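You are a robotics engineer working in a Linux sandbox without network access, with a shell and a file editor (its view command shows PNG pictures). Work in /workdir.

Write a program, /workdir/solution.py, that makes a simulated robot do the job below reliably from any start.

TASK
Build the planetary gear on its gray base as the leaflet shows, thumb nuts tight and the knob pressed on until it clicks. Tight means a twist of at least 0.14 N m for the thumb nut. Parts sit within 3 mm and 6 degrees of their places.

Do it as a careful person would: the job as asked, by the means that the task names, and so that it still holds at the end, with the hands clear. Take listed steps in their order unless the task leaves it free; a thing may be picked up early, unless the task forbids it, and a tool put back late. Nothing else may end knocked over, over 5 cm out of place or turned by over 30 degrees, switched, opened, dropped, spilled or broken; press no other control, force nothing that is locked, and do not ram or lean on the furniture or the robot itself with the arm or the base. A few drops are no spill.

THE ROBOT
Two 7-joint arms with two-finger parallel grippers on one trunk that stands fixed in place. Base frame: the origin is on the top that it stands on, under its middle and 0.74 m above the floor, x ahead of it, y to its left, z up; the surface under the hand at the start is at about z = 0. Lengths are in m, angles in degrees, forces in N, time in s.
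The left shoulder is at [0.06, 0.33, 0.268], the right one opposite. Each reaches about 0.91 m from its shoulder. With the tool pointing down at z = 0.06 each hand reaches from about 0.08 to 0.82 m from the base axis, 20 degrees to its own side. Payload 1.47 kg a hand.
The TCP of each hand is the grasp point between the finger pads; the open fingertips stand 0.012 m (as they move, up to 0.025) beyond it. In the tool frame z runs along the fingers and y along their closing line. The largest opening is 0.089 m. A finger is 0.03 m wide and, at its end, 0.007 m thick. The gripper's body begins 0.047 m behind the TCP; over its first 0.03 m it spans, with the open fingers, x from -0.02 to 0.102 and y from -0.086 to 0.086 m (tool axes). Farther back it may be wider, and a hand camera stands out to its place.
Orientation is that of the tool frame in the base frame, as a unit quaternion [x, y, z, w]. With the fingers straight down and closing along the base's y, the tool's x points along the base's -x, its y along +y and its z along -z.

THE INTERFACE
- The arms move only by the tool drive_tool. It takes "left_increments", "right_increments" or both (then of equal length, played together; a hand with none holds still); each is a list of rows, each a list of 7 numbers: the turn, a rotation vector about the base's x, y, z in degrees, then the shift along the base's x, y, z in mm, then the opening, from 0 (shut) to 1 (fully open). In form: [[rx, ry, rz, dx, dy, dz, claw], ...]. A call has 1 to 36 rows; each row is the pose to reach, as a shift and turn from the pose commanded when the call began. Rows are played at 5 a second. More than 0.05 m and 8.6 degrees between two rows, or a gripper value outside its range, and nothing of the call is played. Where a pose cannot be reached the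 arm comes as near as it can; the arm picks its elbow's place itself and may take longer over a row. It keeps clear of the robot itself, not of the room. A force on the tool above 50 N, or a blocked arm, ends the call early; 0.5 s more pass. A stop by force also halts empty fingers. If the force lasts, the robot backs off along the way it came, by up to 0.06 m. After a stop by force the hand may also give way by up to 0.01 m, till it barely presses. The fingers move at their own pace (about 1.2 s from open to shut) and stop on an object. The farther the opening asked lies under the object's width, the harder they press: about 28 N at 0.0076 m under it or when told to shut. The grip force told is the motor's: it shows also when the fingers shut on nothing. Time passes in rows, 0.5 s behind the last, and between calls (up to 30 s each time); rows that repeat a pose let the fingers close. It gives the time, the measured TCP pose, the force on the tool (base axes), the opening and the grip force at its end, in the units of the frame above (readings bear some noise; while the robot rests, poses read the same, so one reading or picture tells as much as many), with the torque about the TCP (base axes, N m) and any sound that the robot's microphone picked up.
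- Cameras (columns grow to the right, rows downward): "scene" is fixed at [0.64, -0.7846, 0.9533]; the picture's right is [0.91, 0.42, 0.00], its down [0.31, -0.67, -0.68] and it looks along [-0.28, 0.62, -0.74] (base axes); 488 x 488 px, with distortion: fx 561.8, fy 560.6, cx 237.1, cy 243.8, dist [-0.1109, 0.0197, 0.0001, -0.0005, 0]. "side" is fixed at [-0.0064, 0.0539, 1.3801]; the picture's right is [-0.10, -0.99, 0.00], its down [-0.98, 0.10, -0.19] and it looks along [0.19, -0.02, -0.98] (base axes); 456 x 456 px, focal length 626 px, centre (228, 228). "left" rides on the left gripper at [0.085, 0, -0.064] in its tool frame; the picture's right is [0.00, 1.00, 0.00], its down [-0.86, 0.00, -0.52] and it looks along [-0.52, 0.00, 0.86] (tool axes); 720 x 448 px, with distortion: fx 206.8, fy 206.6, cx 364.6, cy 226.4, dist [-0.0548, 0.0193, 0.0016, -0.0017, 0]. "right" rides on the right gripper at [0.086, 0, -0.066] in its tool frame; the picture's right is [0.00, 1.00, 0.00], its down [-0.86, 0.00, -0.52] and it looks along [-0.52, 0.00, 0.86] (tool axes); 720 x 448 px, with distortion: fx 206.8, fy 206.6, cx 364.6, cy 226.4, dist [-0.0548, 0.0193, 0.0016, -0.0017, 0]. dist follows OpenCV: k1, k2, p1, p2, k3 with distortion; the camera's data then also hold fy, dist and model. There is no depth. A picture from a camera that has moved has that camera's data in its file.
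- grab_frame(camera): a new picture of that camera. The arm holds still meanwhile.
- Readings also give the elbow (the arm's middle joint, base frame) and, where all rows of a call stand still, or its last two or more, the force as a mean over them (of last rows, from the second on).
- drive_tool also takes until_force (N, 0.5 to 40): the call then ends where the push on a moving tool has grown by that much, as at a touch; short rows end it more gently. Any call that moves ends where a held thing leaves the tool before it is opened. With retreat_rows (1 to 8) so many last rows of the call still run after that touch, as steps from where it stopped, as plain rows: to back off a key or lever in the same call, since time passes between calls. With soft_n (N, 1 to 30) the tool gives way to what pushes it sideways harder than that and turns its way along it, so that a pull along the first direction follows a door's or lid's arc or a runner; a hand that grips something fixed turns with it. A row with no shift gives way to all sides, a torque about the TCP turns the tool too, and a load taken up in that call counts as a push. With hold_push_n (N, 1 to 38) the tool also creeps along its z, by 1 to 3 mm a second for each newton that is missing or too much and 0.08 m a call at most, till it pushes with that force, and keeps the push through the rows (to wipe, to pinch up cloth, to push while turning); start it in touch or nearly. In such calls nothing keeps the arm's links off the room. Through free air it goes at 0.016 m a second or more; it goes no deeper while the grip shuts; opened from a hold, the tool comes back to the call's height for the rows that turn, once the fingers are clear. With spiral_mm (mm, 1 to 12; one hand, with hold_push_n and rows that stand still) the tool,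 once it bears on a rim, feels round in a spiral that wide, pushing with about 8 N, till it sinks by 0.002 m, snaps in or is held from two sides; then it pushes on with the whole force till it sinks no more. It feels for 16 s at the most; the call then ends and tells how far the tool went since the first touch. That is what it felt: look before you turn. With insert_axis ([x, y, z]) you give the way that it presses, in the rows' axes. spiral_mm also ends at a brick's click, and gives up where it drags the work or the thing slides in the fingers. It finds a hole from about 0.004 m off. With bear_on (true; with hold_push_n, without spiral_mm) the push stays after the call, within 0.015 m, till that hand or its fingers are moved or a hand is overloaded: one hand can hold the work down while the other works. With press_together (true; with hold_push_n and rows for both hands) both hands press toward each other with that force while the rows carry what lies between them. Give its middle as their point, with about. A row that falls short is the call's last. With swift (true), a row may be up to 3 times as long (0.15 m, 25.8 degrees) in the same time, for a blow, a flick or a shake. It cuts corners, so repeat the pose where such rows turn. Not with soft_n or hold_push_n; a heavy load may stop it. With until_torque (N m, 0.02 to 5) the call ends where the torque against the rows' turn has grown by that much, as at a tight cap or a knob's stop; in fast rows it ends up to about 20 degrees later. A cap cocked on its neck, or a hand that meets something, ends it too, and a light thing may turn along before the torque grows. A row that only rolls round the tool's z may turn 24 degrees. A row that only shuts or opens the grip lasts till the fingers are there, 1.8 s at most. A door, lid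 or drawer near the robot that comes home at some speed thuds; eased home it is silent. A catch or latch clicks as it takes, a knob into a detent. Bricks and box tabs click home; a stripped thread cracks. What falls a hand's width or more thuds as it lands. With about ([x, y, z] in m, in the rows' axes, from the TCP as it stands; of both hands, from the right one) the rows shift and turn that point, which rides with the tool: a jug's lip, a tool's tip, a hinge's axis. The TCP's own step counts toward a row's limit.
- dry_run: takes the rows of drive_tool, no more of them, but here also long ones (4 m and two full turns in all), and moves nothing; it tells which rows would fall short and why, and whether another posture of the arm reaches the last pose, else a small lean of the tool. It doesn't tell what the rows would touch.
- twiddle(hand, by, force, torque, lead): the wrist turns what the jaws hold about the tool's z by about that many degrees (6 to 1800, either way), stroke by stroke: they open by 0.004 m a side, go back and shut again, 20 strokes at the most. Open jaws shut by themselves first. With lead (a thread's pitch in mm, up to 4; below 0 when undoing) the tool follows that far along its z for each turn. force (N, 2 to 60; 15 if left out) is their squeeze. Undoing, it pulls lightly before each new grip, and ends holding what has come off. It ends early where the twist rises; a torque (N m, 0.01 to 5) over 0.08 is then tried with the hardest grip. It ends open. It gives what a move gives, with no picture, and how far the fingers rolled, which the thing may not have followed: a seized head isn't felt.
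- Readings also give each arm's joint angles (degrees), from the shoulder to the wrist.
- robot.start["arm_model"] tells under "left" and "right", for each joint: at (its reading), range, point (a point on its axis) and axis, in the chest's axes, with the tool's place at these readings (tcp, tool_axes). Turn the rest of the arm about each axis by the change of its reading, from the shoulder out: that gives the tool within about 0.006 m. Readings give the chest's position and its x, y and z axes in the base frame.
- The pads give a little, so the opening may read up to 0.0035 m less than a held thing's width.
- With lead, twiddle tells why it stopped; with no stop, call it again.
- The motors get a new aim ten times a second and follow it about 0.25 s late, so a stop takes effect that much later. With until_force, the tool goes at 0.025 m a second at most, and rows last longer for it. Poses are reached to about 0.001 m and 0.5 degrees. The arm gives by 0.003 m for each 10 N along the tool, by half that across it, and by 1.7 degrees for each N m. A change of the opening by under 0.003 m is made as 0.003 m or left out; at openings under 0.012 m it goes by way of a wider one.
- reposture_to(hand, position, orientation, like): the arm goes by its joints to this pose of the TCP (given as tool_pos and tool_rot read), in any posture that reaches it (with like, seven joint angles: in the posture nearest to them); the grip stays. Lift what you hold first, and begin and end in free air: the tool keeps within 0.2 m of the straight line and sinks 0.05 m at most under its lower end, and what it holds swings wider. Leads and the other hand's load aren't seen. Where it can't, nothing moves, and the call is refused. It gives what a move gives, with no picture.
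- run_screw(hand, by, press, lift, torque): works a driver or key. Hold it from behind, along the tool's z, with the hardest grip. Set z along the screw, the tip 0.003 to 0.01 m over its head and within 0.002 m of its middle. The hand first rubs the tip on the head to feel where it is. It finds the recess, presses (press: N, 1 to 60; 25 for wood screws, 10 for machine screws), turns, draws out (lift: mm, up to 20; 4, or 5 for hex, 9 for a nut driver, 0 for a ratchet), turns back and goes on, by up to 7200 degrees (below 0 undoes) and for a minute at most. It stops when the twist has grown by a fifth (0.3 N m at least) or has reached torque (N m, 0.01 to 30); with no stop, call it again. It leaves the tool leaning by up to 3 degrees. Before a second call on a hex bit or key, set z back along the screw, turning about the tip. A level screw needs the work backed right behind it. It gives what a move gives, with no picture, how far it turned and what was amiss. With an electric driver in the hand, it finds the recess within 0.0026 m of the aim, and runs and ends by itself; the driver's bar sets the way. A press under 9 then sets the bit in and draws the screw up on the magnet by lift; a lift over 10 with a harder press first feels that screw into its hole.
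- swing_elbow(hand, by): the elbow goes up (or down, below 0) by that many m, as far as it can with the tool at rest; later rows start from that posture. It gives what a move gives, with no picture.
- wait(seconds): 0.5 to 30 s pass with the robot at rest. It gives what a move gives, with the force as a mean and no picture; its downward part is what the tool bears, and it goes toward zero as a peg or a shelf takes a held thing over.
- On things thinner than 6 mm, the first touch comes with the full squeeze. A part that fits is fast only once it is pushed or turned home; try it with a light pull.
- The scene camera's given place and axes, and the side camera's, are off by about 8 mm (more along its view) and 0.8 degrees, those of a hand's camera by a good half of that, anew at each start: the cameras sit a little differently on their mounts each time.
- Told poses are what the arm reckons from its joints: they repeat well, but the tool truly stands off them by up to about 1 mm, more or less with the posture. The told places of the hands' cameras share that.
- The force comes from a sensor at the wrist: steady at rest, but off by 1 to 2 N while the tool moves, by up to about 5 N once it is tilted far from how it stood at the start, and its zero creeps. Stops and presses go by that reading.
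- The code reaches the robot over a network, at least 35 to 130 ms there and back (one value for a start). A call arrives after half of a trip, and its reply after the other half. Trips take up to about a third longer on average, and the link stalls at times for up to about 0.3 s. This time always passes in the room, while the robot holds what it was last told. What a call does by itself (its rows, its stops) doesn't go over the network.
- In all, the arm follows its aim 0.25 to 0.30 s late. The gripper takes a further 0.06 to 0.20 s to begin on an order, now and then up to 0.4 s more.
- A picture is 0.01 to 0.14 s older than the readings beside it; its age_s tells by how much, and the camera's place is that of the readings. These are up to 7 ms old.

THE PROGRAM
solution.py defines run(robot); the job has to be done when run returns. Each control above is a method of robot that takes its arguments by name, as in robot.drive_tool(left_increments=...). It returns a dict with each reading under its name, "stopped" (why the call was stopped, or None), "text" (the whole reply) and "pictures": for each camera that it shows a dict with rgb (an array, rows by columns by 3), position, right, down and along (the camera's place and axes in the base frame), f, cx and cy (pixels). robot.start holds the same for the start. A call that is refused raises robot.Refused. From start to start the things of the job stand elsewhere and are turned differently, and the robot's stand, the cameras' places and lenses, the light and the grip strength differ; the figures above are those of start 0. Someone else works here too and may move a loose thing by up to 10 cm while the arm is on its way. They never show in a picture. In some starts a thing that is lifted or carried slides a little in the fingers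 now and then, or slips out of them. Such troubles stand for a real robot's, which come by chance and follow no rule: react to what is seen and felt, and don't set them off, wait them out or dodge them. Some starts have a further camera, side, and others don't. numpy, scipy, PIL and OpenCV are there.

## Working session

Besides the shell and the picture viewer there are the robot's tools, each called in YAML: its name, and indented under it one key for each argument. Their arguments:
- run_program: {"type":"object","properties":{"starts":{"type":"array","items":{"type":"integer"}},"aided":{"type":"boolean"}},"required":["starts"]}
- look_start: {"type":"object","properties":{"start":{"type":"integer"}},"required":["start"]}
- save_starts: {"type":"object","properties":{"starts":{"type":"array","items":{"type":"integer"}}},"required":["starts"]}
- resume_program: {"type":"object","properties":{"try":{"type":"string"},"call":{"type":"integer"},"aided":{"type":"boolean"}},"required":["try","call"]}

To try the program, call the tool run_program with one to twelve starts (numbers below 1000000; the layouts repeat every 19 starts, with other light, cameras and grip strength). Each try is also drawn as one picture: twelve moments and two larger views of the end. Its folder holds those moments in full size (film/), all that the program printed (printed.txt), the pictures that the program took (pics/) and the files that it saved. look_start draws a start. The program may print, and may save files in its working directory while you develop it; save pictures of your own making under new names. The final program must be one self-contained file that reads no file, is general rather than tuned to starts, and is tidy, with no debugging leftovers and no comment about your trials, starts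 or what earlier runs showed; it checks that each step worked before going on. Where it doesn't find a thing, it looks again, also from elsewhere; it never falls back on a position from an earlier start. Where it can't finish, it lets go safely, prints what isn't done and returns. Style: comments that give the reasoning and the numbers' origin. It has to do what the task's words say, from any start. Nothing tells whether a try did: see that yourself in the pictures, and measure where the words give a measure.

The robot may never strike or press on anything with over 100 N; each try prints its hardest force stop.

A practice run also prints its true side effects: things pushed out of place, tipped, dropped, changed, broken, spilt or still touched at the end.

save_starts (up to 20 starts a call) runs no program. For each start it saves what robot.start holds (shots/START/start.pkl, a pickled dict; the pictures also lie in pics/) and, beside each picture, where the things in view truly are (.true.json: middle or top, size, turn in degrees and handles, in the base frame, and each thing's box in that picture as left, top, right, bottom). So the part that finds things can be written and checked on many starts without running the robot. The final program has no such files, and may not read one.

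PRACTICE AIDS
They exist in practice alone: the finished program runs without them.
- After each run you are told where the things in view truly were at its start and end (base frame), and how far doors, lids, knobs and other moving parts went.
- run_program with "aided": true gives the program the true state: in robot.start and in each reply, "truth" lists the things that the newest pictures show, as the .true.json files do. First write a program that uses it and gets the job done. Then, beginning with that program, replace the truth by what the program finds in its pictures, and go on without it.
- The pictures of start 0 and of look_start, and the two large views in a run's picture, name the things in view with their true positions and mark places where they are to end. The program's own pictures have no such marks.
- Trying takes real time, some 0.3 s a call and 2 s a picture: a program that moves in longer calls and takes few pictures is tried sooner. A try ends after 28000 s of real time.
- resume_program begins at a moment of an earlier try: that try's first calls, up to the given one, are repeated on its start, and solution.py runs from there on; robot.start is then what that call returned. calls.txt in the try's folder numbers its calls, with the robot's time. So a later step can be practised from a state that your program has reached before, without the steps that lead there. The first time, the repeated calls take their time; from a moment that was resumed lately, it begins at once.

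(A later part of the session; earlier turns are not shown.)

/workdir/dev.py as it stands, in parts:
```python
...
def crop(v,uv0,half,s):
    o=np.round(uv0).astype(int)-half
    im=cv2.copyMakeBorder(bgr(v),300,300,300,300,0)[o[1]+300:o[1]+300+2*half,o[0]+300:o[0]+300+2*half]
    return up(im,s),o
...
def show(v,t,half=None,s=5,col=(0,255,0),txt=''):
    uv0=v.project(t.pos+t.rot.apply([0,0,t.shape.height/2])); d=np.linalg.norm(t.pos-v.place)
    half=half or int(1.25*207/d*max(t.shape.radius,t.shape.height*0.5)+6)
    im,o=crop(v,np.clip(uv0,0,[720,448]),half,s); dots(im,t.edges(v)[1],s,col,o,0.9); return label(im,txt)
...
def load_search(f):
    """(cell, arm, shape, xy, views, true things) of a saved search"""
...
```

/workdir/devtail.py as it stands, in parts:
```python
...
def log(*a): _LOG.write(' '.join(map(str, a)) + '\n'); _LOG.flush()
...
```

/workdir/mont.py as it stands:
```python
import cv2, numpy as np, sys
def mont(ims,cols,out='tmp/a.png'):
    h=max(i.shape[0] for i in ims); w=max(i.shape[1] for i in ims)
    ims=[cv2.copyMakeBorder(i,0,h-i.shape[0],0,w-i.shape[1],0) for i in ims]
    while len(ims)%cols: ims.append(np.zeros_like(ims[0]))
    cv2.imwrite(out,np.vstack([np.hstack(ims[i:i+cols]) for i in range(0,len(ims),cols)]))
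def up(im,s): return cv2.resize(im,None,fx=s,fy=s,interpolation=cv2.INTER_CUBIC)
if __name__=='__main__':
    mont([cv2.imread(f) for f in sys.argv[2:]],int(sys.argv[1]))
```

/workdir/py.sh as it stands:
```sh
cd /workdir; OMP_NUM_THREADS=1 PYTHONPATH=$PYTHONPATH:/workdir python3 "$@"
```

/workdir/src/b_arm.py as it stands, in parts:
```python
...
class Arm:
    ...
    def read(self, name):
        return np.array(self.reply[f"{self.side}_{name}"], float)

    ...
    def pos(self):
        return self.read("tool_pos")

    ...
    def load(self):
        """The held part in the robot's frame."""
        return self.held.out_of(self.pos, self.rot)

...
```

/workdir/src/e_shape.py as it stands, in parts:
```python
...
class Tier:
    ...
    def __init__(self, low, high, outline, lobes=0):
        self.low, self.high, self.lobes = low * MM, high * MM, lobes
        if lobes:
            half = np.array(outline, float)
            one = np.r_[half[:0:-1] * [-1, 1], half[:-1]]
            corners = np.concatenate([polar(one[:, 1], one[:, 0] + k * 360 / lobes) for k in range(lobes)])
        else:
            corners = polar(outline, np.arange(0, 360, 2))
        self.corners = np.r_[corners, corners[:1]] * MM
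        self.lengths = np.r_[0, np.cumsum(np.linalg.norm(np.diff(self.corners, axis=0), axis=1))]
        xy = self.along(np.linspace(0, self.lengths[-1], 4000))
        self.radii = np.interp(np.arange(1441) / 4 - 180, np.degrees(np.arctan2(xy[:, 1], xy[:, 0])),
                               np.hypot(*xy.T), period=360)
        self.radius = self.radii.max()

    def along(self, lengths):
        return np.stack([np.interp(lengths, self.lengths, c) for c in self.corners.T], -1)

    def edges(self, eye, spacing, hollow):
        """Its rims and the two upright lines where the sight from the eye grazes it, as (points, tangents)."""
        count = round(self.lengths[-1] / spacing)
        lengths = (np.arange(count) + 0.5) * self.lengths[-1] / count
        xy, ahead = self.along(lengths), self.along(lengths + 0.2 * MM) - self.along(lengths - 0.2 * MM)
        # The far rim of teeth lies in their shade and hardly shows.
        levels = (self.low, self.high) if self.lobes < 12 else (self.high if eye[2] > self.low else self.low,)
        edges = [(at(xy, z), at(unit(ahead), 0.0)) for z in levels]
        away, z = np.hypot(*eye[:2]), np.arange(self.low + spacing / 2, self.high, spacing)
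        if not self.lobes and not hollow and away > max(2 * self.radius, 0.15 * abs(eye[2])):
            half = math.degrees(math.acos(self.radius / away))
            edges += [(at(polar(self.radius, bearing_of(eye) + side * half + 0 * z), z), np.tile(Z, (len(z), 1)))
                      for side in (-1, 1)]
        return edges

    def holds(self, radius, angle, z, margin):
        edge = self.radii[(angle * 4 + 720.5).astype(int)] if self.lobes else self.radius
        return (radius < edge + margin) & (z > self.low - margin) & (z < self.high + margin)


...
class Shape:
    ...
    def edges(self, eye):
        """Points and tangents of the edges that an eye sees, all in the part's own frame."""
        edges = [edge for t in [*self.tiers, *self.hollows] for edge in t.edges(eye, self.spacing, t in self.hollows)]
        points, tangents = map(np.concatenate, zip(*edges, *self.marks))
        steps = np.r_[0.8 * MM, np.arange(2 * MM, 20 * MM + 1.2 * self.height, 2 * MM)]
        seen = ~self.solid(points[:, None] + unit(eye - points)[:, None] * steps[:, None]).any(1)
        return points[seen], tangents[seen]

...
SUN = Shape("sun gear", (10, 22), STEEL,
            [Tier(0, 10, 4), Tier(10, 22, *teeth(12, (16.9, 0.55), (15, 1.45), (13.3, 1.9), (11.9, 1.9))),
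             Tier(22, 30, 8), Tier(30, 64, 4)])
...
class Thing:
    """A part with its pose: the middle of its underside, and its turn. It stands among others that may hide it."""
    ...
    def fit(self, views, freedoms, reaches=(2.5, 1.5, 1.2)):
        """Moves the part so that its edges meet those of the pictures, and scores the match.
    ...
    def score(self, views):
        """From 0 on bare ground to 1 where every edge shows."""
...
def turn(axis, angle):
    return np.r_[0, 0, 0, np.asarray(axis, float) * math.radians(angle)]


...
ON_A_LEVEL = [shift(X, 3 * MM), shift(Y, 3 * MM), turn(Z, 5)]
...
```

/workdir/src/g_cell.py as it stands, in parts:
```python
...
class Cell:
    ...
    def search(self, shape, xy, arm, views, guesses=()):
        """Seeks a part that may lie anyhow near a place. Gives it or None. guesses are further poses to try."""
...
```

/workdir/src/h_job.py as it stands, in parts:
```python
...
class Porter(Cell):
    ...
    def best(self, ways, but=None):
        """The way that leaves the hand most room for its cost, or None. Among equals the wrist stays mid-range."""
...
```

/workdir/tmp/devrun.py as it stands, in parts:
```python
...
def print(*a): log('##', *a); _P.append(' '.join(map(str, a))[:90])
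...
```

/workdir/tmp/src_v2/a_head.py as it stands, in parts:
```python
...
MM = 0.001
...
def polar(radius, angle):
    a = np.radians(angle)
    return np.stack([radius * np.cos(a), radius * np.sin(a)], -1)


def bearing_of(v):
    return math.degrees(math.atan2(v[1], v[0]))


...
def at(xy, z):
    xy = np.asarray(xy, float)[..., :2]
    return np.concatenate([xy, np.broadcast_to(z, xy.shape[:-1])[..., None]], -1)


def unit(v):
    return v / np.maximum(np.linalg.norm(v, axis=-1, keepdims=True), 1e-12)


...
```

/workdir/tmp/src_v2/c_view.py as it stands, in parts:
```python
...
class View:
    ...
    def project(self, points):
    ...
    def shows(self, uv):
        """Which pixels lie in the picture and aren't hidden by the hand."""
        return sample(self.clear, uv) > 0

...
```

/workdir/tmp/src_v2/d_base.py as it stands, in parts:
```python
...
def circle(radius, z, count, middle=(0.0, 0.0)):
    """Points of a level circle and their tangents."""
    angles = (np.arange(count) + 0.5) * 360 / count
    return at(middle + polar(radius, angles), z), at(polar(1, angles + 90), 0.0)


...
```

```bash
cd /workdir && cat devtail.py tmp/devrun.py dev.py lg.sh seg.sh tmp/t23.py; ls runs | tail -20
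```

```text
# ======== development only ========
_LOG = open('log.txt', 'w')
def log(*a): _LOG.write(' '.join(map(str, a)) + '\n'); _LOG.flush()
def _f(v, s=1000, n=1): return '[' + ' '.join('%.*f' % (n, x * s) for x in v) + ']'
class Proxy:
    def __init__(s, r): s.r = r; s.start = r.start; s.Refused = r.Refused; s.n = 0; s.last = r.start; s.pics = 0; s.truth = None
    def __getattr__(s, name):
        def call(**kw):
            try: r = getattr(s.r, name)(**kw)
            except s.Refused as e:
                log('   REFUSED', name, str(e)[:90], kw.get('hand'), _f(kw.get('position', []))); raise
            if name == 'dry_run':
                log('   dry', r['text'][:200].replace('\n', ' ')); return r
            s.n += 1
            if name == 'grab_frame':
                s.pics += 1; s.truth = r.get('truth'); log('%4d pic#%d %s' % (s.n, s.pics, kw['camera'])); return r
            s.last = r
            d = kw.get('hand') or ('left' if 'left_increments' in kw else 'right' if 'right_increments' in kw else 'left')
            ex = [(k, v) for k, v in r.items() if not (k.startswith(('left', 'right', 'chest', 'hardest', 'stops so', 'stopped')) or k in ('t', 'text', 'pictures', 'truth'))]
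            o = {k: v for k, v in kw.items() if k not in ('hand', 'left_increments', 'right_increments', 'position', 'orientation', 'like')}
            R = Rotation.from_quat(r[d + '_tool_rot'])
            log('%4d %s %s %.0f' % (s.n, name[:4], d[0], r['t']), _f(r[d + '_tool_pos']), 'y%.1f' % wrap(bearing_of(R.apply([0, 1, 0])) - 90), 'F' + _f(r[d + '_ft_force'], 1), 'T' + _f(r[d + '_ft_torque'], 1, 2), 'g%.1f' % (r[d + '_finger_gap'] * 1000), o or '', ('STOP ' + r['stopped'].split('): ')[-1][:50]) if r['stopped'] else '', ex or '')
            return r
        return call
import builtins, traceback, pickle, time
def print(*a): log('##', *a); _P.append(' '.join(map(str, a))[:90])
_P = []
_TN = {'bearing':'ball bearing','pin':'planet pin','bushing':'flanged bushing','planet gear':'planet gear','spacer':'tall spacer','sun gear':'sun gear','ring gear':'ring gear','carrier':'carrier plate','thumb nut':'thumb nut','knob':'hand knob'}
def _true(robot, thing):
    T = [t for t in (robot.truth or []) if t['name'] == _TN[thing.shape.name]]
    if not T: return ''
    t = min(T, key=lambda t: np.linalg.norm(t['centre'] - thing.middle))
    return 'TRUE %s yaw %.0f tilt %.0f' % (_f(np.array(t['centre']) - thing.middle), wrap(t['yaw'] - thing.yaw, thing.shape.period) if thing.shape.lobes else 0, t['tilt'])
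def _wrap(name, after):
    f = getattr(Builder, name)
    def g(self, *a):
        pre = a[0].load if name == 'inspect' else None; t0 = time.process_time()
        r = f(self, *a); self.dt = time.process_time() - t0; after(self, r, pre, *a); return r
    setattr(Builder, name, g)
_wrap('inspect', lambda s, r, pre, arm: log('#H', pre.shape.name[:4], 'pic', s.robot.pics, *['%s m%.2f' % (_f(t.pos - pre.pos), t.merit) for t in s.seen], 'took', _f(arm.load.pos - pre.pos), _true(s.robot, pre)))
_wrap('check', lambda s, r, pre, seat, view: log('#C', seat.shape.name[:4], 'pic', s.robot.pics, *['%s m%.2f' % (_f(t.pos - seat.pos), t.merit) for t in s.seen], 'ok' if r else 'NOT', 'yaw %.0f' % wrap(s.seen[1].yaw - seat.yaw, seat.shape.period), _true(s.robot, seat)))
def _srch(s, r, pre, shape, xy, arm, views, *g):
    log('#S', shape.name[:4], 'pic', s.robot.pics, 'at', _f(xy, 1000, 0), '%d views %.0fs' % (len(views), s.dt), r and '%s tilt %.0f m%.2f %s' % (_f(r.middle), math.degrees(math.acos(np.clip(r.axis[2], -1, 1))), r.merit, _true(s.robot, r)))
    pickle.dump(dict(shape=shape.name, xy=xy, n=len(views), pic=s.robot.pics, mount=arm.mount, side=arm.side, truth=s.robot.truth, base=(arm.base.pos, arm.base.yaw), gap=arm.gap,
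        things=[(t.shape.name, t.pos, t.rot.as_quat()) for t in s.things], seated=[(t.shape.name, t.pos, t.rot.as_quat()) for t in s.seated]), open('search%03d.pkl' % s.robot.pics, 'wb'))
_wrap('search', _srch)
_wrap('base_stands', lambda s, r, pre, arm, view: log('#B %.1f m%.2f' % (s.based[0] * 1000, s.based[1]), r))
_wrap('follow_base', lambda s, r, pre: log('#B now', _f(s.left.base.pos), '%.2f' % s.left.base.yaw))
def _prep(s, r, pre):
    log('#B start', _f(s.left.base.pos), '%.2f' % s.left.base.yaw)
    pickle.dump({a.side: (a.mount, a.base.pos, a.base.yaw) for a in s.arms}, open('cal.pkl', 'wb'))
_wrap('prepare', _prep)
_take = Builder.take
def _tk(self, thing):
    log('#F', thing.shape.name, ' '.join('%s%s%.0f' % (t.shape.name[:3], _f(t.pos[:2], 1000, 0), t.merit * 100) for t in [thing] + [t for t in self.things if t is not thing and (t.shape is thing.shape or not self.seated)]))
    return _take(self, thing)
Builder.take = _tk
_run = run
def run(robot):
    robot = Proxy(robot)
    try: _run(robot)
    except Exception: log(traceback.format_exc()); _P.append(traceback.format_exc()[-150:])
    builtins.print('\n'.join(_P[-6:]))
"""offline helpers: load the program's modules and saved pictures"""
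import glob, json, re, sys, time, pickle, os
import numpy as np, cv2
from mont import mont, up
def build(extra=''):
    return ''.join(open(f).read() for f in sorted(glob.glob('/workdir/src/*.py')))+extra
exec(compile(build(),'built','exec'),globals())
def pic(png):
    c=json.load(open(png[:-4]+'.json')); c['rgb']=cv2.imread(png)[:,:,::-1].copy(); return c
def bgr(v): return np.ascontiguousarray(v.rgb[:,:,::-1]).astype(np.uint8)
def dots(im,uv,s=1,col=(0,255,0),o=(0,0),r=1):
    for p in np.asarray(uv).reshape(-1,2):
        if np.isfinite(p).all() and abs(p).max()<1e4: cv2.circle(im,(int(round(((p[0]-o[0]+.5)*s-.5)*8)),int(round(((p[1]-o[1]+.5)*s-.5)*8))),int(r*8),col,-1,cv2.LINE_AA,3)
    return im
def crop(v,uv0,half,s):
    o=np.round(uv0).astype(int)-half
    im=cv2.copyMakeBorder(bgr(v),300,300,300,300,0)[o[1]+300:o[1]+300+2*half,o[0]+300:o[0]+300+2*half]
    return up(im,s),o
def label(im,t,y=12,col=(0,255,255)): cv2.putText(im,t,(2,y),0,0.42,col,1,cv2.LINE_AA); return im
def run_pics(D):
    """the program's pictures, in the order taken"""
    fs=[f for f in glob.glob(D+'/pics/*.png') if not os.path.basename(f).startswith('000_')]
    return sorted(fs,key=lambda f:int(os.path.basename(f).split('_')[0]))
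def rec(D):
    r=json.load(open(D+'/rec.json')); fs=run_pics(D)
    def view(n):
        f=fs[n-1]; side='left' if 'left' in f else 'right'
        v=View(pic(f),np.array(r['cal'][side][0])); v.side=side; v.file=f; return v
    r['view']=view; return r
def hand_of(v,side=None):
    """tool pose from the told camera place (offline only)"""
    place,axes=v.told
    y=axes[0]; a=axes[2]; d=axes[1]
    s,c=0.515,0.857
    z=c*a-s*d; x=np.cross(y,z); R=Rotation.from_matrix(np.array([x,y,z]).T)
    return place-R.apply([0.0865,0,-0.066]),R
def show(v,t,half=None,s=5,col=(0,255,0),txt=''):
    uv0=v.project(t.pos+t.rot.apply([0,0,t.shape.height/2])); d=np.linalg.norm(t.pos-v.place)
    half=half or int(1.25*207/d*max(t.shape.radius,t.shape.height*0.5)+6)
    im,o=crop(v,np.clip(uv0,0,[720,448]),half,s); dots(im,t.edges(v)[1],s,col,o,0.9); return label(im,txt)
KIND={'ball bearing':BEARING,'planet pin':PIN,'flanged bushing':BUSHING,'planet gear':PLANET,'tall spacer':SPACER,'sun gear':SUN,'ring gear':RING,'carrier plate':CARRIER}
def cview(r,n):
    v=r['view'](n); v.spare_fingers(*hand_of(v),0.089); return v
def bestfit(v,sh,p,free=None):
    yaws=np.arange(0,sh.period,4 if sh.period<60 else 6)[:: 1 if sh.period<360 else 999] if sh.period>10 else np.arange(0,8.5,1.5)
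    return max((Thing(sh,p,spin(y)).fit([v],free or ON_A_LEVEL,(3,2,1.5,1.2)) for y in yaws),key=lambda t:t.merit)
RUNS=sorted(glob.glob('/workdir/runs/02[23]_*'))
def slope_of(v,p): return np.hypot(*(p[:2]-v.place[:2]))/v.place[2]
class Run:
    """a dev run: views with the fingers spared, and the log's lines"""
    def __init__(s,D):
        s.D=D; s.fs=run_pics(D); s.L=open(D+'/log.txt').read().split('\n'); s.cal=pickle.load(open(D+'/cal.pkl','rb'))
        s.gaps={}; g={'l':0.089,'r':0.089}
        for l in s.L:
            m=re.match(r'\s*\d+ \w+ ([lr]) .* g([\d.]+)',l)
            if m: g[m[1]]=float(m[2])/1000
            m=re.match(r'\s*\d+ pic#(\d+) (\w)',l)
            if m: s.gaps[int(m[1])]=g[m[2]]
    def view(s,n):
        f=s.fs[n-1]; side='left' if 'left' in os.path.basename(f) else 'right'
        v=View(pic(f),s.cal[side][0]); v.hand=hand_of(v); v.spare_fingers(*v.hand,s.gaps[n]); v.side=side; return v
SH={s.name:s for s in KINDS+[PIN]}
def load_search(f):
    """(cell, arm, shape, xy, views, true things) of a saved search"""
    d=pickle.load(open(f,'rb')); r=Run(os.path.dirname(f))
    class R: start=pickle.load(open('/workdir/shots/0/start.pkl','rb'))
    c=Builder(R)
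    for arm in c.arms: m,p,y=r.cal[arm.side]; arm.mount=m; arm.base=Thing(BASE,p,spin(y))
    arm=c.left if d['side']=='left' else c.right; arm.base=Thing(BASE,d['base'][0],spin(d['base'][1])); c.base=c.left.base.pos[:2]
    c.things=[Thing(SH[n],p,Rotation.from_quat(q)) for n,p,q in d['things']]; c.seated=[Thing(SH[n],p,Rotation.from_quat(q)) for n,p,q in d['seated']]
    V=[r.view(n) for n in range(d['pic']-d['n']+1,d['pic']+1)]; sh=SH[d['shape']]
    T=[t for t in d['truth'] or [] if KIND.get(t['name'],NUT if 'nut' in t['name'] else KNOB) is sh]
    return c,arm,sh,d['xy'],V,T
# usage: lg.sh RUNNUMBER  -> the events of all its starts
cd /workdir; for d in runs/$1_*; do echo "== $d"; grep -E '^#(D|S|#)|NOT|^Trace|Error|False$' $d/log.txt | sed -E 's/^## The //; s/ views/v/' | cut -c1-${2:-130}; done
# usage: seg.sh RUNDIR PATTERN N  -> N compact log lines from the first match on
grep -m1 -A${3:-15} -E "$2" /workdir/runs/$1/log.txt | grep -v 'pic#' | sed -E 's/ T\[[^]]*\]//; s/STOP the force.*as was as/STOP/; s/hold_push_n.*spiral_mm/spiral/; s/, .insert_axis.*-1\]\}//; s/.until_force.: /uf/' | cut -c1-${4:-125}
import os,sys; os.chdir('/workdir'); sys.path.insert(0,'.')
from dev import *
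from multiprocessing import Pool
def job(f):
    c,arm,sh,xy,V,T=load_search(f); t0=time.process_time()
    shape,sxy=LEAFLET[len(c.seated)]
    seat=c.seat(arm,shape,sxy); near=np.linalg.norm(xy-seat.pos[:2])<0.14
    c.things=[t for t in c.things if not (t.shape is sh and not t.stands and t.pos[2]<0.0055 or t.shape is PIN and abs(t.axis[2])<0.9)]
    r=c.search(sh,xy,arm,V,c.on_the_way(seat) if near else ())
    known=c.things+c.built(arm)
    T=[t for t in T if not any(k.shape is sh and np.linalg.norm(k.middle-t['centre'])<0.008 for k in known)]
    o='%s %s %-4s %2.0fs '%(f[5:8]+f[14:16],f[-7:-4],sh.name[:4],time.process_time()-t0)
    near=[t for t in T if np.hypot(*(np.array(t['centre'][:2])-xy))<0.15]
    if r:
        t=min(T,key=lambda t:np.linalg.norm(t['centre']-r.middle),default=None)
        e=np.linalg.norm(t['centre']-r.middle)*1000 if t else -1
        o+='m%.2f z%.0f t%.0f e%.0f'%(r.merit,r.middle[2]*1000,math.degrees(math.acos(np.clip(r.axis[2],-1,1))),e)
    o+=' |'+' '.join('z%.0f t%.0f'%(t['centre'][2]*1000,t['tilt']) for t in near)
    return o
cv2.setNumThreads(1)
fs=sorted(glob.glob('runs/0[3-9]*_*/search*.pkl'))
if len(sys.argv)>1: fs=[f for f in fs if re.search(sys.argv[1],f)]
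with Pool(2) as p: L=p.map(job,fs,1)
for i in range(0,len(L),2): print('%-58s%s'%(L[i],L[i+1] if i+1<len(L) else ''))
033_start51
033_start52
033_start53
034_start54
034_start55
034_start56
034_start57
034_start58
034_start59
034_start60
034_start61
035_start59
036_start62
036_start63
036_start64
036_start66
036_start70
036_start71
036_start78
036_start79
```

```bash
cd /workdir && cat > tmp/t30.py <<'EOF'
import os,sys; os.chdir('/workdir'); sys.path.insert(0,'.')
from dev import *
ims=[]
for f in ['runs/036_start78/search101.pkl','runs/036_start78/search146.pkl']:
    c,arm,sh,xy,V,T=load_search(f)
    print(T)
    t=T[0]
    for v in V:
        im,o=crop(v,v.project(np.array(t['centre'])),60,3)
        ims.append(im)
cv2.imwrite('tmp/a.png',np.vstack([np.hstack(ims[:4]),np.hstack(ims[4:8])]))
EOF
sh py.sh tmp/t30.py
```

```text
[{'name': 'sun gear', 'centre': [0.294, 0.175, 0.013], 'size': [0.034, 0.034, 0.064], 'yaw': 179.0, 'tilt': 106, 'foot_top_z': [-0.015, 0.041]}]
[{'name': 'sun gear', 'centre': [0.29, -0.077, 0.012], 'size': [0.034, 0.034, 0.064], 'yaw': 108.0, 'tilt': 106, 'foot_top_z': [-0.017, 0.041]}]
```

View /workdir/tmp/a.png

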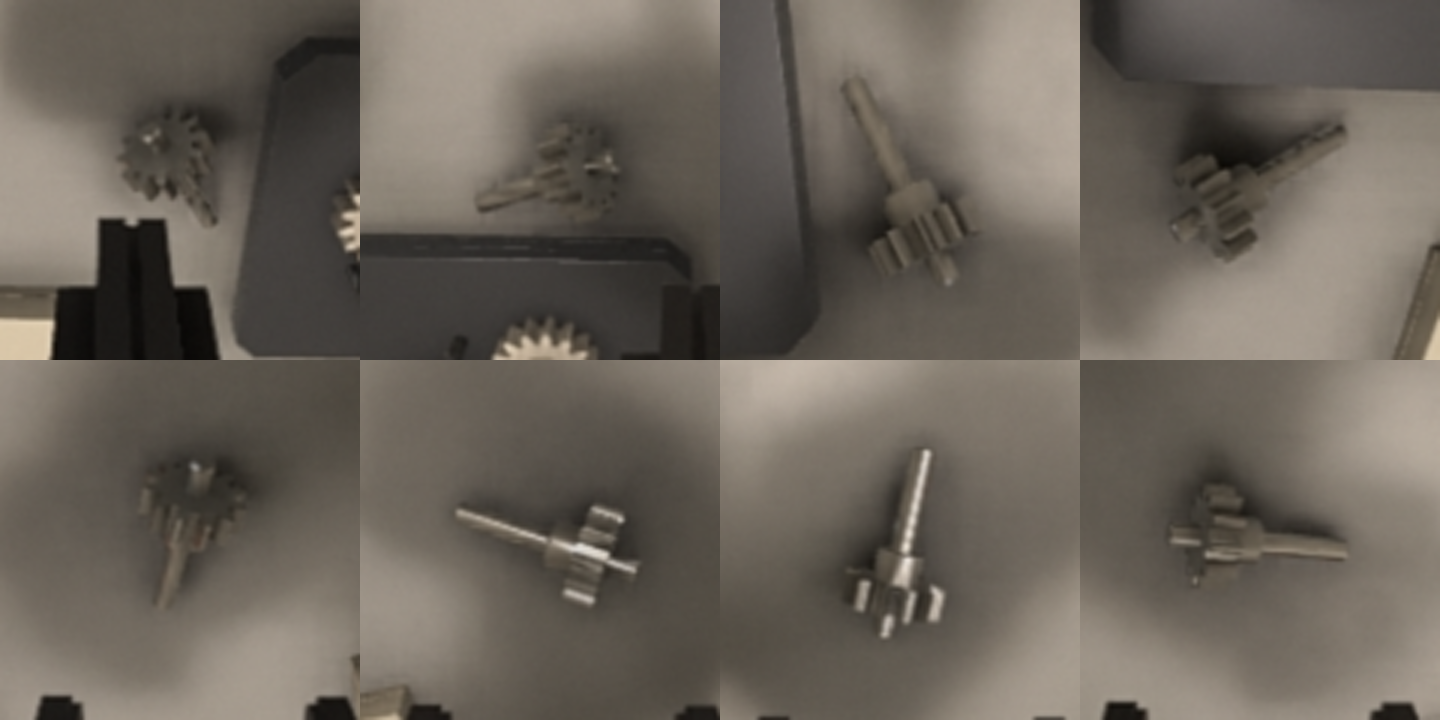

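```bash
cd /workdir && cat > tmp/t31.py <<'EOF'
import os,sys; os.chdir('/workdir'); sys.path.insert(0,'.')
from dev import *
ims=[]
for f in ['runs/036_start78/search101.pkl','runs/036_start78/search146.pkl']:
    c,arm,sh,xy,V,T=load_search(f)
    t=T[0]; best=[]
    for h in range(0,360,8):
      for s in (0,15):
        rot=Rotation.from_euler('ZYZ',[h,106,s],degrees=True)
        th=Thing(SUN,np.array(t['centre'])-rot.apply(Z)*0.032,rot); th.pos[2]-=th.bottom
        th.merit=th.score(V); best.append((th.merit,h,s,th))
    best.sort(key=lambda b:-b[0]); 
    fits=[b[3].fit(V,ON_A_LEVEL+[turn(b[3].axis,5)],(4,3,2,1.5,1.2)) for b in best[:6]]
    print([(b[1],b[2],round(b[0],2),round(x.merit,2)) for b,x in zip(best,fits)])
    th=max(fits,key=lambda x:x.merit); print(th.middle, th.rot.as_euler('ZYZ',degrees=True),[round(th.score([v]),2) for v in V])
    for v in V:
        ims.append(show(v,th,half=45,s=4))
cv2.imwrite('tmp/a.png',np.vstack([np.hstack(ims[:4]),np.hstack(ims[4:8])]))
EOF
sh py.sh tmp/t31.py
```

```text
[(32, 15, 0.17, 0.29), (32, 0, 0.16, 0.24), (24, 0, 0.15, 0.29), (24, 15, 0.14, 0.3), (16, 15, 0.13, 0.17), (16, 0, 0.13, 0.16)]
[0.29292936 0.17531742 0.01338535] [ 28.36379324 106.19279278   8.69984018] [0.34, 0.29, 0.22, 0.33]
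[(328, 0, 0.19, 0.24), (328, 15, 0.19, 0.23), (336, 15, 0.18, 0.23), (336, 0, 0.17, 0.21), (344, 0, 0.16, 0.2), (344, 15, 0.16, 0.19)]
[ 0.28951994 -0.07545777  0.01375322] [-27.41719785 105.50808842   9.50500459] [0.19, 0.31, 0.2, 0.24]
```

View /workdir/tmp/a.png

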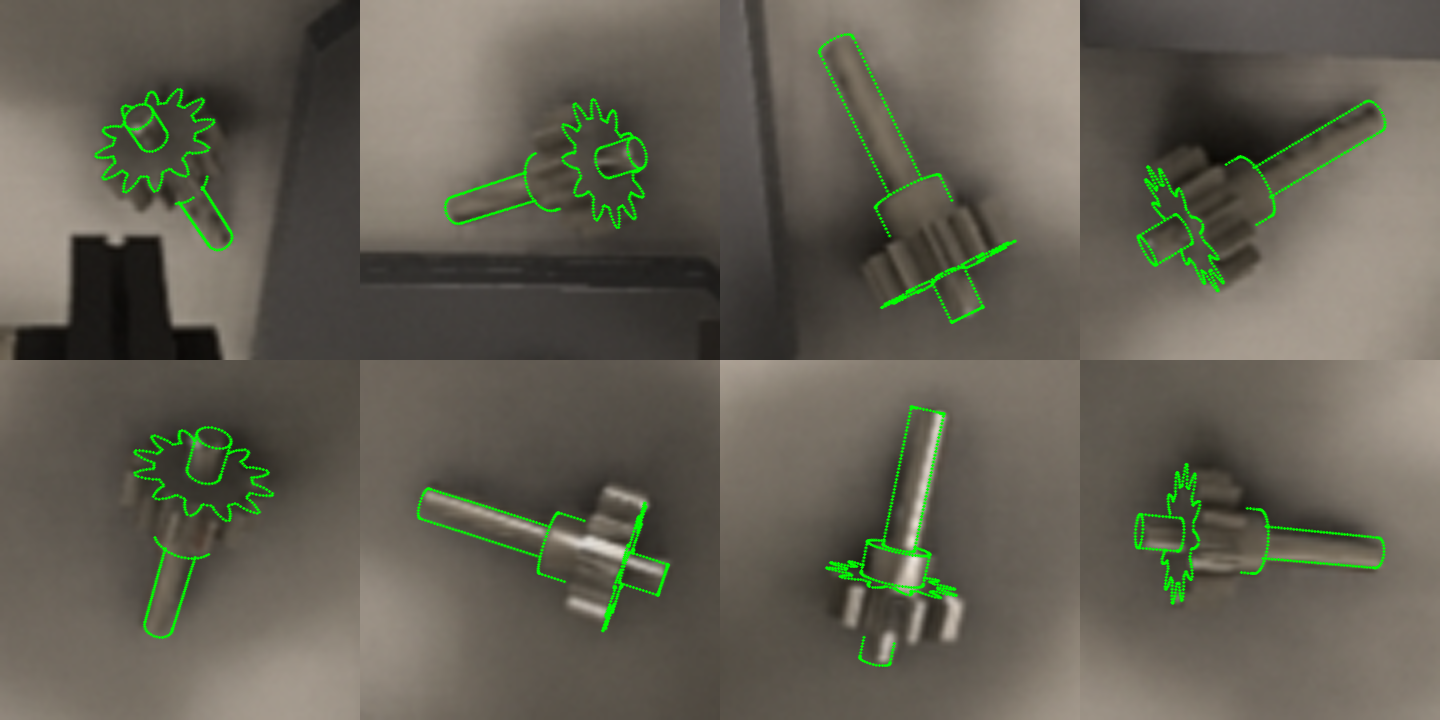

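```bash
cd /workdir && cp -r src tmp/src_v3 && python3 - <<'EOF'
p='src/e_shape.py'; s=open(p).read()
old=s[s.index("    def edges(self, eye, spacing, hollow):"):s.index("    def holds(self, radius")]
new='''    def edges(self, eye, spacing, hollow):
        """Its rims and the upright lines that show to an eye, as (points, tangents)."""
        count = round(self.lengths[-1] / spacing)
        lengths = (np.arange(count) + 0.5) * self.lengths[-1] / count
        xy, ahead = self.along(lengths), self.along(lengths + 0.2 * MM) - self.along(lengths - 0.2 * MM)
        away, z = np.hypot(*eye[:2]), np.arange(self.low + spacing / 2, self.high, spacing)
        sideways = away / max(abs(eye[2] - self.high), MM)
        # The far rim of teeth lies in their shade and hardly shows.
        levels = (self.low, self.high) if self.lobes < 12 else (self.high if eye[2] > self.low else self.low,)
        lines = []
        if self.toothed:    # seen from the side, teeth show by their tips and not by their rims
            levels = levels if sideways < 2 else ()
            lines = np.arange(self.lobes) * 360 / self.lobes if sideways > 1.4 and not hollow else []
        elif not hollow and away > 2 * self.radius and sideways > (1.4 if self.lobes >= 12 else math.inf if self.lobes else 0.15):
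            lines = bearing_of(eye) + np.array([-1, 1]) * math.degrees(math.acos(self.radius / away))   # where the sight grazes it
        return ([(at(xy, level), at(unit(ahead), 0.0)) for level in levels]
                + [(at(polar(self.radius, angle + 0 * z), z), np.tile(Z, (len(z), 1))) for angle in lines])

'''
s=s.replace(old,new)
s=s.replace("""        self.radius = self.radii.max()
""","""        self.radius = self.radii.max()
        self.toothed = lobes >= 12 and np.ptp(self.radii) > 3 * MM
""")
open(p,'w').write(s)
EOF
sh py.sh tmp/t31.py
```

```text
[(32, 15, 0.2, 0.31), (32, 0, 0.2, 0.33), (24, 0, 0.19, 0.34), (24, 15, 0.17, 0.35), (40, 0, 0.16, 0.18), (16, 15, 0.16, 0.19)]
[0.29287852 0.17529903 0.01338268] [ 28.3394396  106.19777102   8.18961393] [0.34, 0.29, 0.31, 0.45]
[(328, 0, 0.24, 0.27), (336, 15, 0.21, 0.25), (336, 0, 0.2, 0.25), (344, 0, 0.2, 0.21), (328, 15, 0.2, 0.26), (344, 15, 0.2, 0.23)]
[ 0.28935137 -0.07561003  0.01346487] [-26.92841996 106.04459967  -1.5157377 ] [0.19, 0.32, 0.24, 0.33]
```

View /workdir/tmp/a.png

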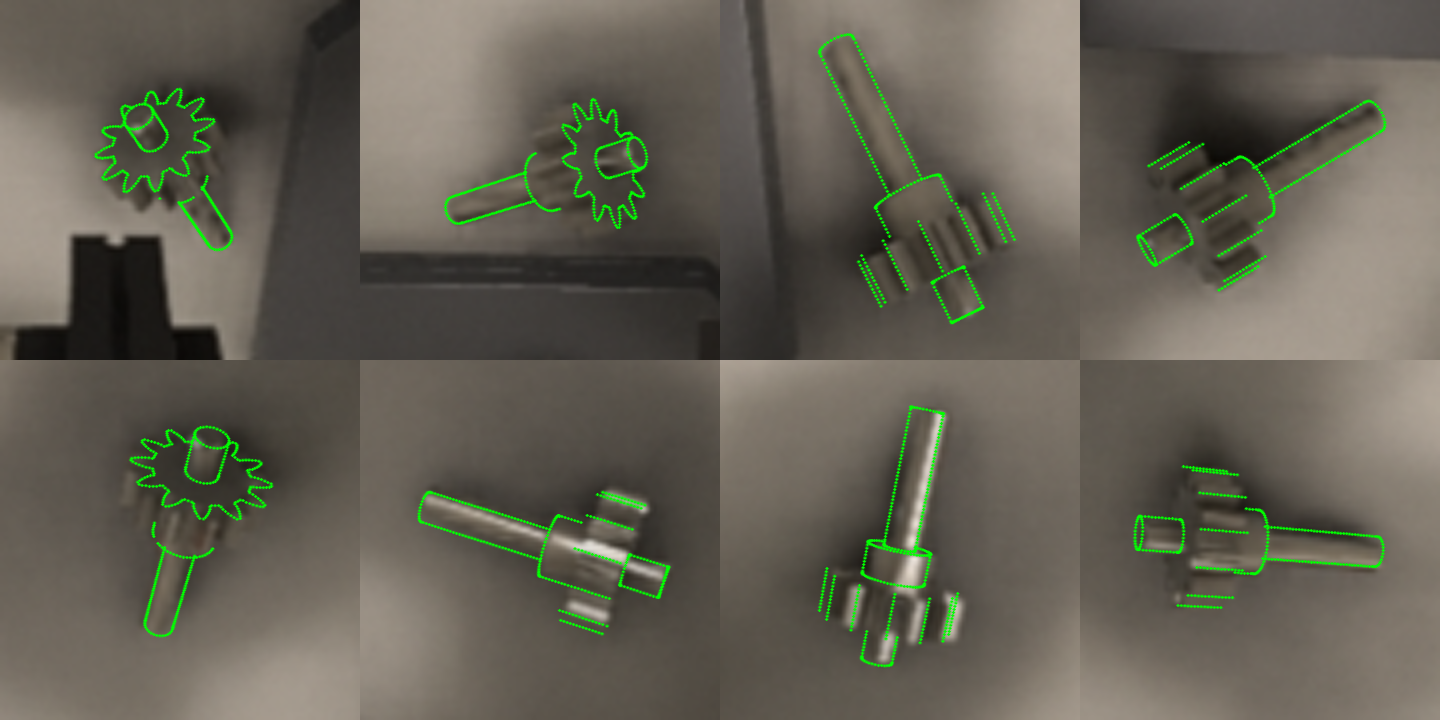

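```bash
cd /workdir && ls runs/036_start63 runs/036_start63/film | head -60 | tr '\n' ' '; grep -E '^#(F|S|#)' runs/036_start63/log.txt | tail -22 | cut -c1-140; tail -30 runs/036_start63/printed.txt | cut -c1-200
```

```text
runs/036_start63: cal.pkl calls.txt film film.png log.txt pics printed.txt search060.pkl search136.pkl search173.pkl search177.pkl search181.pkl search185.pkl search189.pkl search193.pkl search197.pkl search201.pkl search205.pkl search209.pkl search214.pkl search230.pkl search234.pkl search238.pkl search242.pkl search246.pkl search250.pkl search254.pkl search258.pkl search262.pkl search266.pkl search270.pkl search274.pkl search290.pkl search294.pkl search298.pkl search302.pkl search306.pkl search310.pkl search314.pkl search318.pkl search322.pkl search326.pkl search330.pkl search334.pkl search338.pkl solution.py  runs/036_start63/film: 00_0s.png 01_64s.png 02_126s.png 03_198s.png 04_315s.png 05_493s.png 06_870s.png 07_1093s.png 08_1431s.png 09_1787s.png 10_2224s.png #S knob pic 266 at [345 60] 4 views 43s [302.6 102.5 47.0] tilt 82 m0.22 
#S knob pic 270 at [500 60] 4 views 18s [390.8 27.9 28.6] tilt 113 m0.27 
#S knob pic 274 at [500 280] 4 views 3s [587.4 194.3 14.7] tilt 91 m0.42 
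#F knob kno[587 183]42
## The knob: no hand can get at it.
#S knob pic 290 at [587 183] 4 views 5s [664.4 221.3 14.8] tilt 90 m0.20 
#S knob pic 294 at [576 -105] 4 views 6s [617.2 -155.9 14.7] tilt 91 m0.25 
#S knob pic 298 at [314 30] 4 views 42s [364.8 33.9 44.4] tilt 67 m0.32 
#S knob pic 302 at [185 -380] 4 views 5s [265.9 -447.0 15.2] tilt 88 m0.26 
#S knob pic 306 at [345 -380] 4 views 6s [337.5 -445.8 14.8] tilt 90 m0.34 
#S knob pic 310 at [500 -380] 4 views 4s [481.5 -478.0 14.8] tilt 90 m0.22 
#S knob pic 314 at [500 -160] 4 views 5s [586.1 -130.5 11.0] tilt 0 m0.24 
#S knob pic 318 at [345 -160] 4 views 19s [339.1 -49.2 28.8] tilt 116 m0.21 
#S knob pic 322 at [185 -160] 4 views 8s [258.3 -43.0 35.2] tilt 91 m0.14 
#S knob pic 326 at [185 60] 4 views 22s [248.3 31.5 47.9] tilt 66 m0.23 
#S knob pic 330 at [345 60] 4 views 40s [305.1 83.7 52.5] tilt 70 m0.26 
#S knob pic 334 at [500 60] 4 views 18s [599.5 15.5 14.9] tilt 90 m0.28 
#S knob pic 338 at [500 280] 4 views 4s [587.2 194.2 14.7] tilt 91 m0.42 
#F knob kno[587 183]42
## The knob: no hand can get at it.
#F knob kno[640 -304]74
## The planetary gear is built.
The thumb nut: it slipped out of the fingers.
The knob: things no longer stand where they were seen.
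The knob: it is no longer where it was seen.
The knob: no hand can get at it.
The knob: no hand can get at it.
The planetary gear is built.
```

View /workdir/start0/pics/000_scene.png

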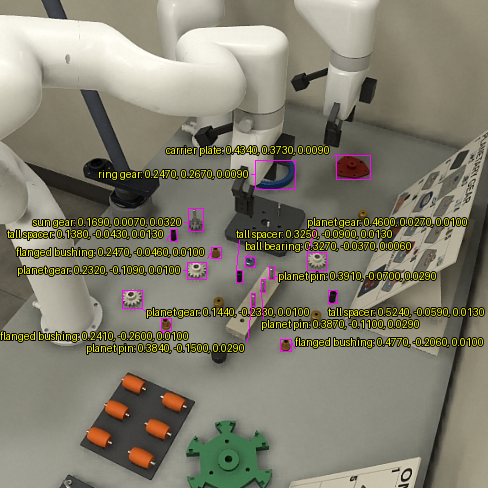

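```bash
cd /workdir && grep -E '^#F (knob|bearing)' runs/036_start63/log.txt | cut -c1-420; grep -E '^#B start' runs/036_start63/log.txt;  sh seg.sh 036_start63 '^#F knob' 14; cat > tmp/t32.py <<'EOF'
import re,glob,numpy as np
# where the knob / all parts stand, relative to the base, in all logged runs
for d in sorted(glob.glob('/workdir/runs/03[3-6]_*')):
    L=open(d+'/log.txt').read()
    b=re.search(r'#B start \[(\S+) (\S+)',L); f=re.search(r'#F bearing (.*)',L)
    if not(b and f): continue
    P=[(n,float(x),float(y)) for n,x,y in re.findall(r'(\w+)\[(\S+) (\S+)\]',f[1])]
    xy=np.array([p[1:] for p in P]); B=np.array([float(b[1]),float(b[2])])
    print(d[-7:],len(P),'base',B.round(),'x',xy[:,0].min(),xy[:,0].max(),'rel',(xy-B).min(0).round(),(xy-B).max(0).round())
EOF
python3 tmp/t32.py
```

```text
#F bearing bea[166 -12]69 pla[416 -369]58 spa[324 -116]78 bus[210 118]70 pla[161 -84]57 spa[472 -162]71 car[408 309]66 spa[458 -60]76 pla[354 -368]57 bus[184 -193]59 rin[235 268]50 thu[279 -142]59 thu[458 -250]65 sun[161 -284]54 thu[448 163]60 bus[516 -98]59 rac[389 -166]71 bus[643 40]38 pin[389 -180]0 pin[388 -140]0 pin[387 -100]0
#F knob kno[576 -105]50
#F knob kno[317 97]39
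#F knob kno[587 183]42
#F knob kno[587 183]42
#F knob kno[640 -304]74
#B start [314.1 30.2 0.0] 0.30
#F knob kno[576 -105]50
 553 repo l 1430 [576.5 -104.6 139.8] y0.2 F[-0.9 -0.9 0.9] g38.8   
   dry every row is in reach
## The knob: things no longer stand where they were seen.
 555 repo l 1438 [271.2 369.7 379.6] y-14.1 F[-0.5 -0.9 1.0] g38.8   
 556 repo r 1440 [259.2 -409.5 149.6] y0.0 F[-0.5 -0.8 0.5] g38.5   
 558 repo r 1442 [345.1 -380.0 150.2] y-0.1 F[-0.5 -0.9 0.1] g38.5   
 560 repo r 1444 [499.5 -379.5 149.8] y15.2 F[0.0 -1.2 -0.2] g38.5   
 562 repo r 1453 [499.8 -159.4 149.9] y-0.1 F[-0.6 -1.2 -0.2] g38.5   
 564 repo r 1454 [344.4 -160.4 150.5] y-0.1 F[0.0 -0.9 -0.1] g38.5   
start47 21 base [315. 378.] x 111.0 516.0 rel [-204. -373.] [201. 245.]
start51 22 base [315. 129.] x 127.0 635.0 rel [-188. -344.] [320. 249.]
start52 21 base [316. 180.] x 121.0 559.0 rel [-195. -386.] [243. 288.]
start53 21 base [316. 178.] x 142.0 591.0 rel [-174. -408.] [275. 274.]
start54 22 base [315. 128.] x 141.0 643.0 rel [-174. -442.] [328. 233.]
start55 21 base [316.  79.] x 211.0 620.0 rel [-105. -412.] [304. 317.]
start56 21 base [317. 179.] x 122.0 518.0 rel [-195. -385.] [201. 297.]
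start57 21 base [315.  79.] x 138.0 525.0 rel [-177. -364.] [210. 295.]
start58 21 base [315.  79.] x 125.0 605.0 rel [-190. -340.] [290. 353.]
start59 21 base [315. 281.] x 132.0 536.0 rel [-183. -396.] [221. 260.]
start60 21 base [316. 181.] x 99.0 548.0 rel [-217. -385.] [232. 270.]
start61 22 base [314. 129.] x 109.0 660.0 rel [-205. -526.] [346. 251.]
start62 21 base [313. 281.] x 62.0 503.0 rel [-251. -399.] [190. 239.]
start63 21 base [314.  30.] x 161.0 643.0 rel [-153. -399.] [329. 279.]
start64 21 base [315. 179.] x 76.0 583.0 rel [-239. -411.] [268. 238.]
start66 22 base [313. 380.] x 110.0 641.0 rel [-203. -373.] [328. 245.]
start70 21 base [314. 128.] x 127.0 556.0 rel [-187. -345.] [242. 251.]
start71 21 base [317. 179.] x 123.0 561.0 rel [-194. -385.] [244. 289.]
start78 21 base [314. 280.] x 130.0 536.0 rel [-184. -396.] [222. 261.]
start79 21 base [315. 179.] x 100.0 549.0 rel [-215. -383.] [234. 269.]
```

```bash
cd /workdir && python3 - <<'EOF'
import cv2,glob,numpy as np
fs=sorted(glob.glob('runs/036_start63/film/*.png'))
a=[cv2.imread(f) for f in (fs[0],fs[-2])]
print(a[0].shape)
cv2.imwrite('tmp/a.png',np.hstack(a))
EOF
grep -E '^#F' runs/036_start6[1-4]/log.txt runs/034_start61/log.txt| grep -E 'knob' | cut -c1-100 | head
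```

```text
(400, 640, 3)
runs/036_start62/log.txt:#F knob kno[141 58]76
runs/036_start63/log.txt:#F knob kno[576 -105]50
runs/036_start63/log.txt:#F knob kno[317 97]39
runs/036_start63/log.txt:#F knob kno[587 183]42
runs/036_start63/log.txt:#F knob kno[587 183]42
runs/036_start63/log.txt:#F knob kno[640 -304]74
runs/036_start64/log.txt:#F knob kno[77 99]66
runs/034_start61/log.txt:#F knob kno[276 -268]69
```

View /workdir/tmp/a.png

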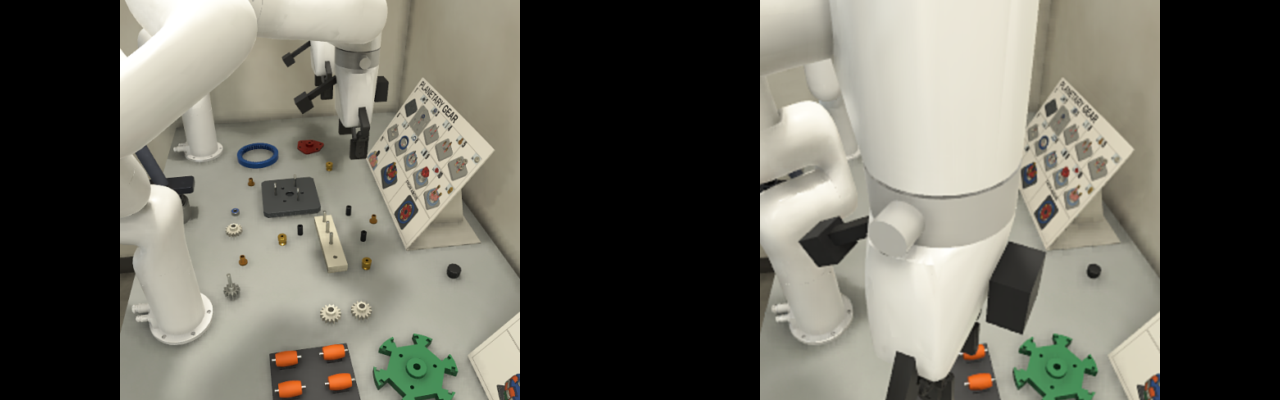

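```bash
cd /workdir && cat > tmp/t33.py <<'EOF'
import json,glob,numpy as np,cv2
im=np.full((560,800,3),255,np.uint8)
for s in range(19):
    T={}
    for f in glob.glob(f'/workdir/shots/{s}/pics/*.true.json'):
        d=json.load(open(f)); d=d if isinstance(d,list) else d.get('things',d)
        for t in d: T[(t['name'],round(t['centre'][0],2),round(t['centre'][1],2))]=t
    if s==0: print({k[0] for k in T})
import re
for d in sorted(glob.glob('/workdir/runs/0[23]*')):
    try: L=open(d+'/log.txt').read()
    except: continue
    b=re.search(r'#B start \[(\S+) (\S+)',L)
    if not b: continue
    B=np.array([float(b[1]),float(b[2])])
    for f in re.findall(r'#F bearing (.*)',L)[:1]:
        for n,x,y,m in re.findall(r'(\w+)\[(\S+) (\S+)\](\d+)',f):
            p=np.array([float(x),float(y)])-B
            cv2.circle(im,(int(400-p[1]*.7),int(300-p[0]*.7)),3,(0,0,255) if 0<int(m)<50 else (0,0,0),-1)
for k in range(-5,6):
    cv2.line(im,(int(400-k*70),0),(int(400-k*70),560),(200,200,200)); cv2.putText(im,str(k/10),(int(400-k*70),555),0,.4,(0,0,0))
    cv2.line(im,(0,int(300-k*70)),(800,int(300-k*70)),(200,200,200)); cv2.putText(im,str(k/10),(2,int(300-k*70)),0,.4,(0,0,0))
cv2.imwrite('/workdir/tmp/a.png',im)
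EOF
python3 tmp/t33.py
```

```text
{'ring gear', 'planet pin', 'carrier plate', 'tall spacer', 'flanged bushing', 'ball bearing', 'sun gear', 'planet gear'}
```

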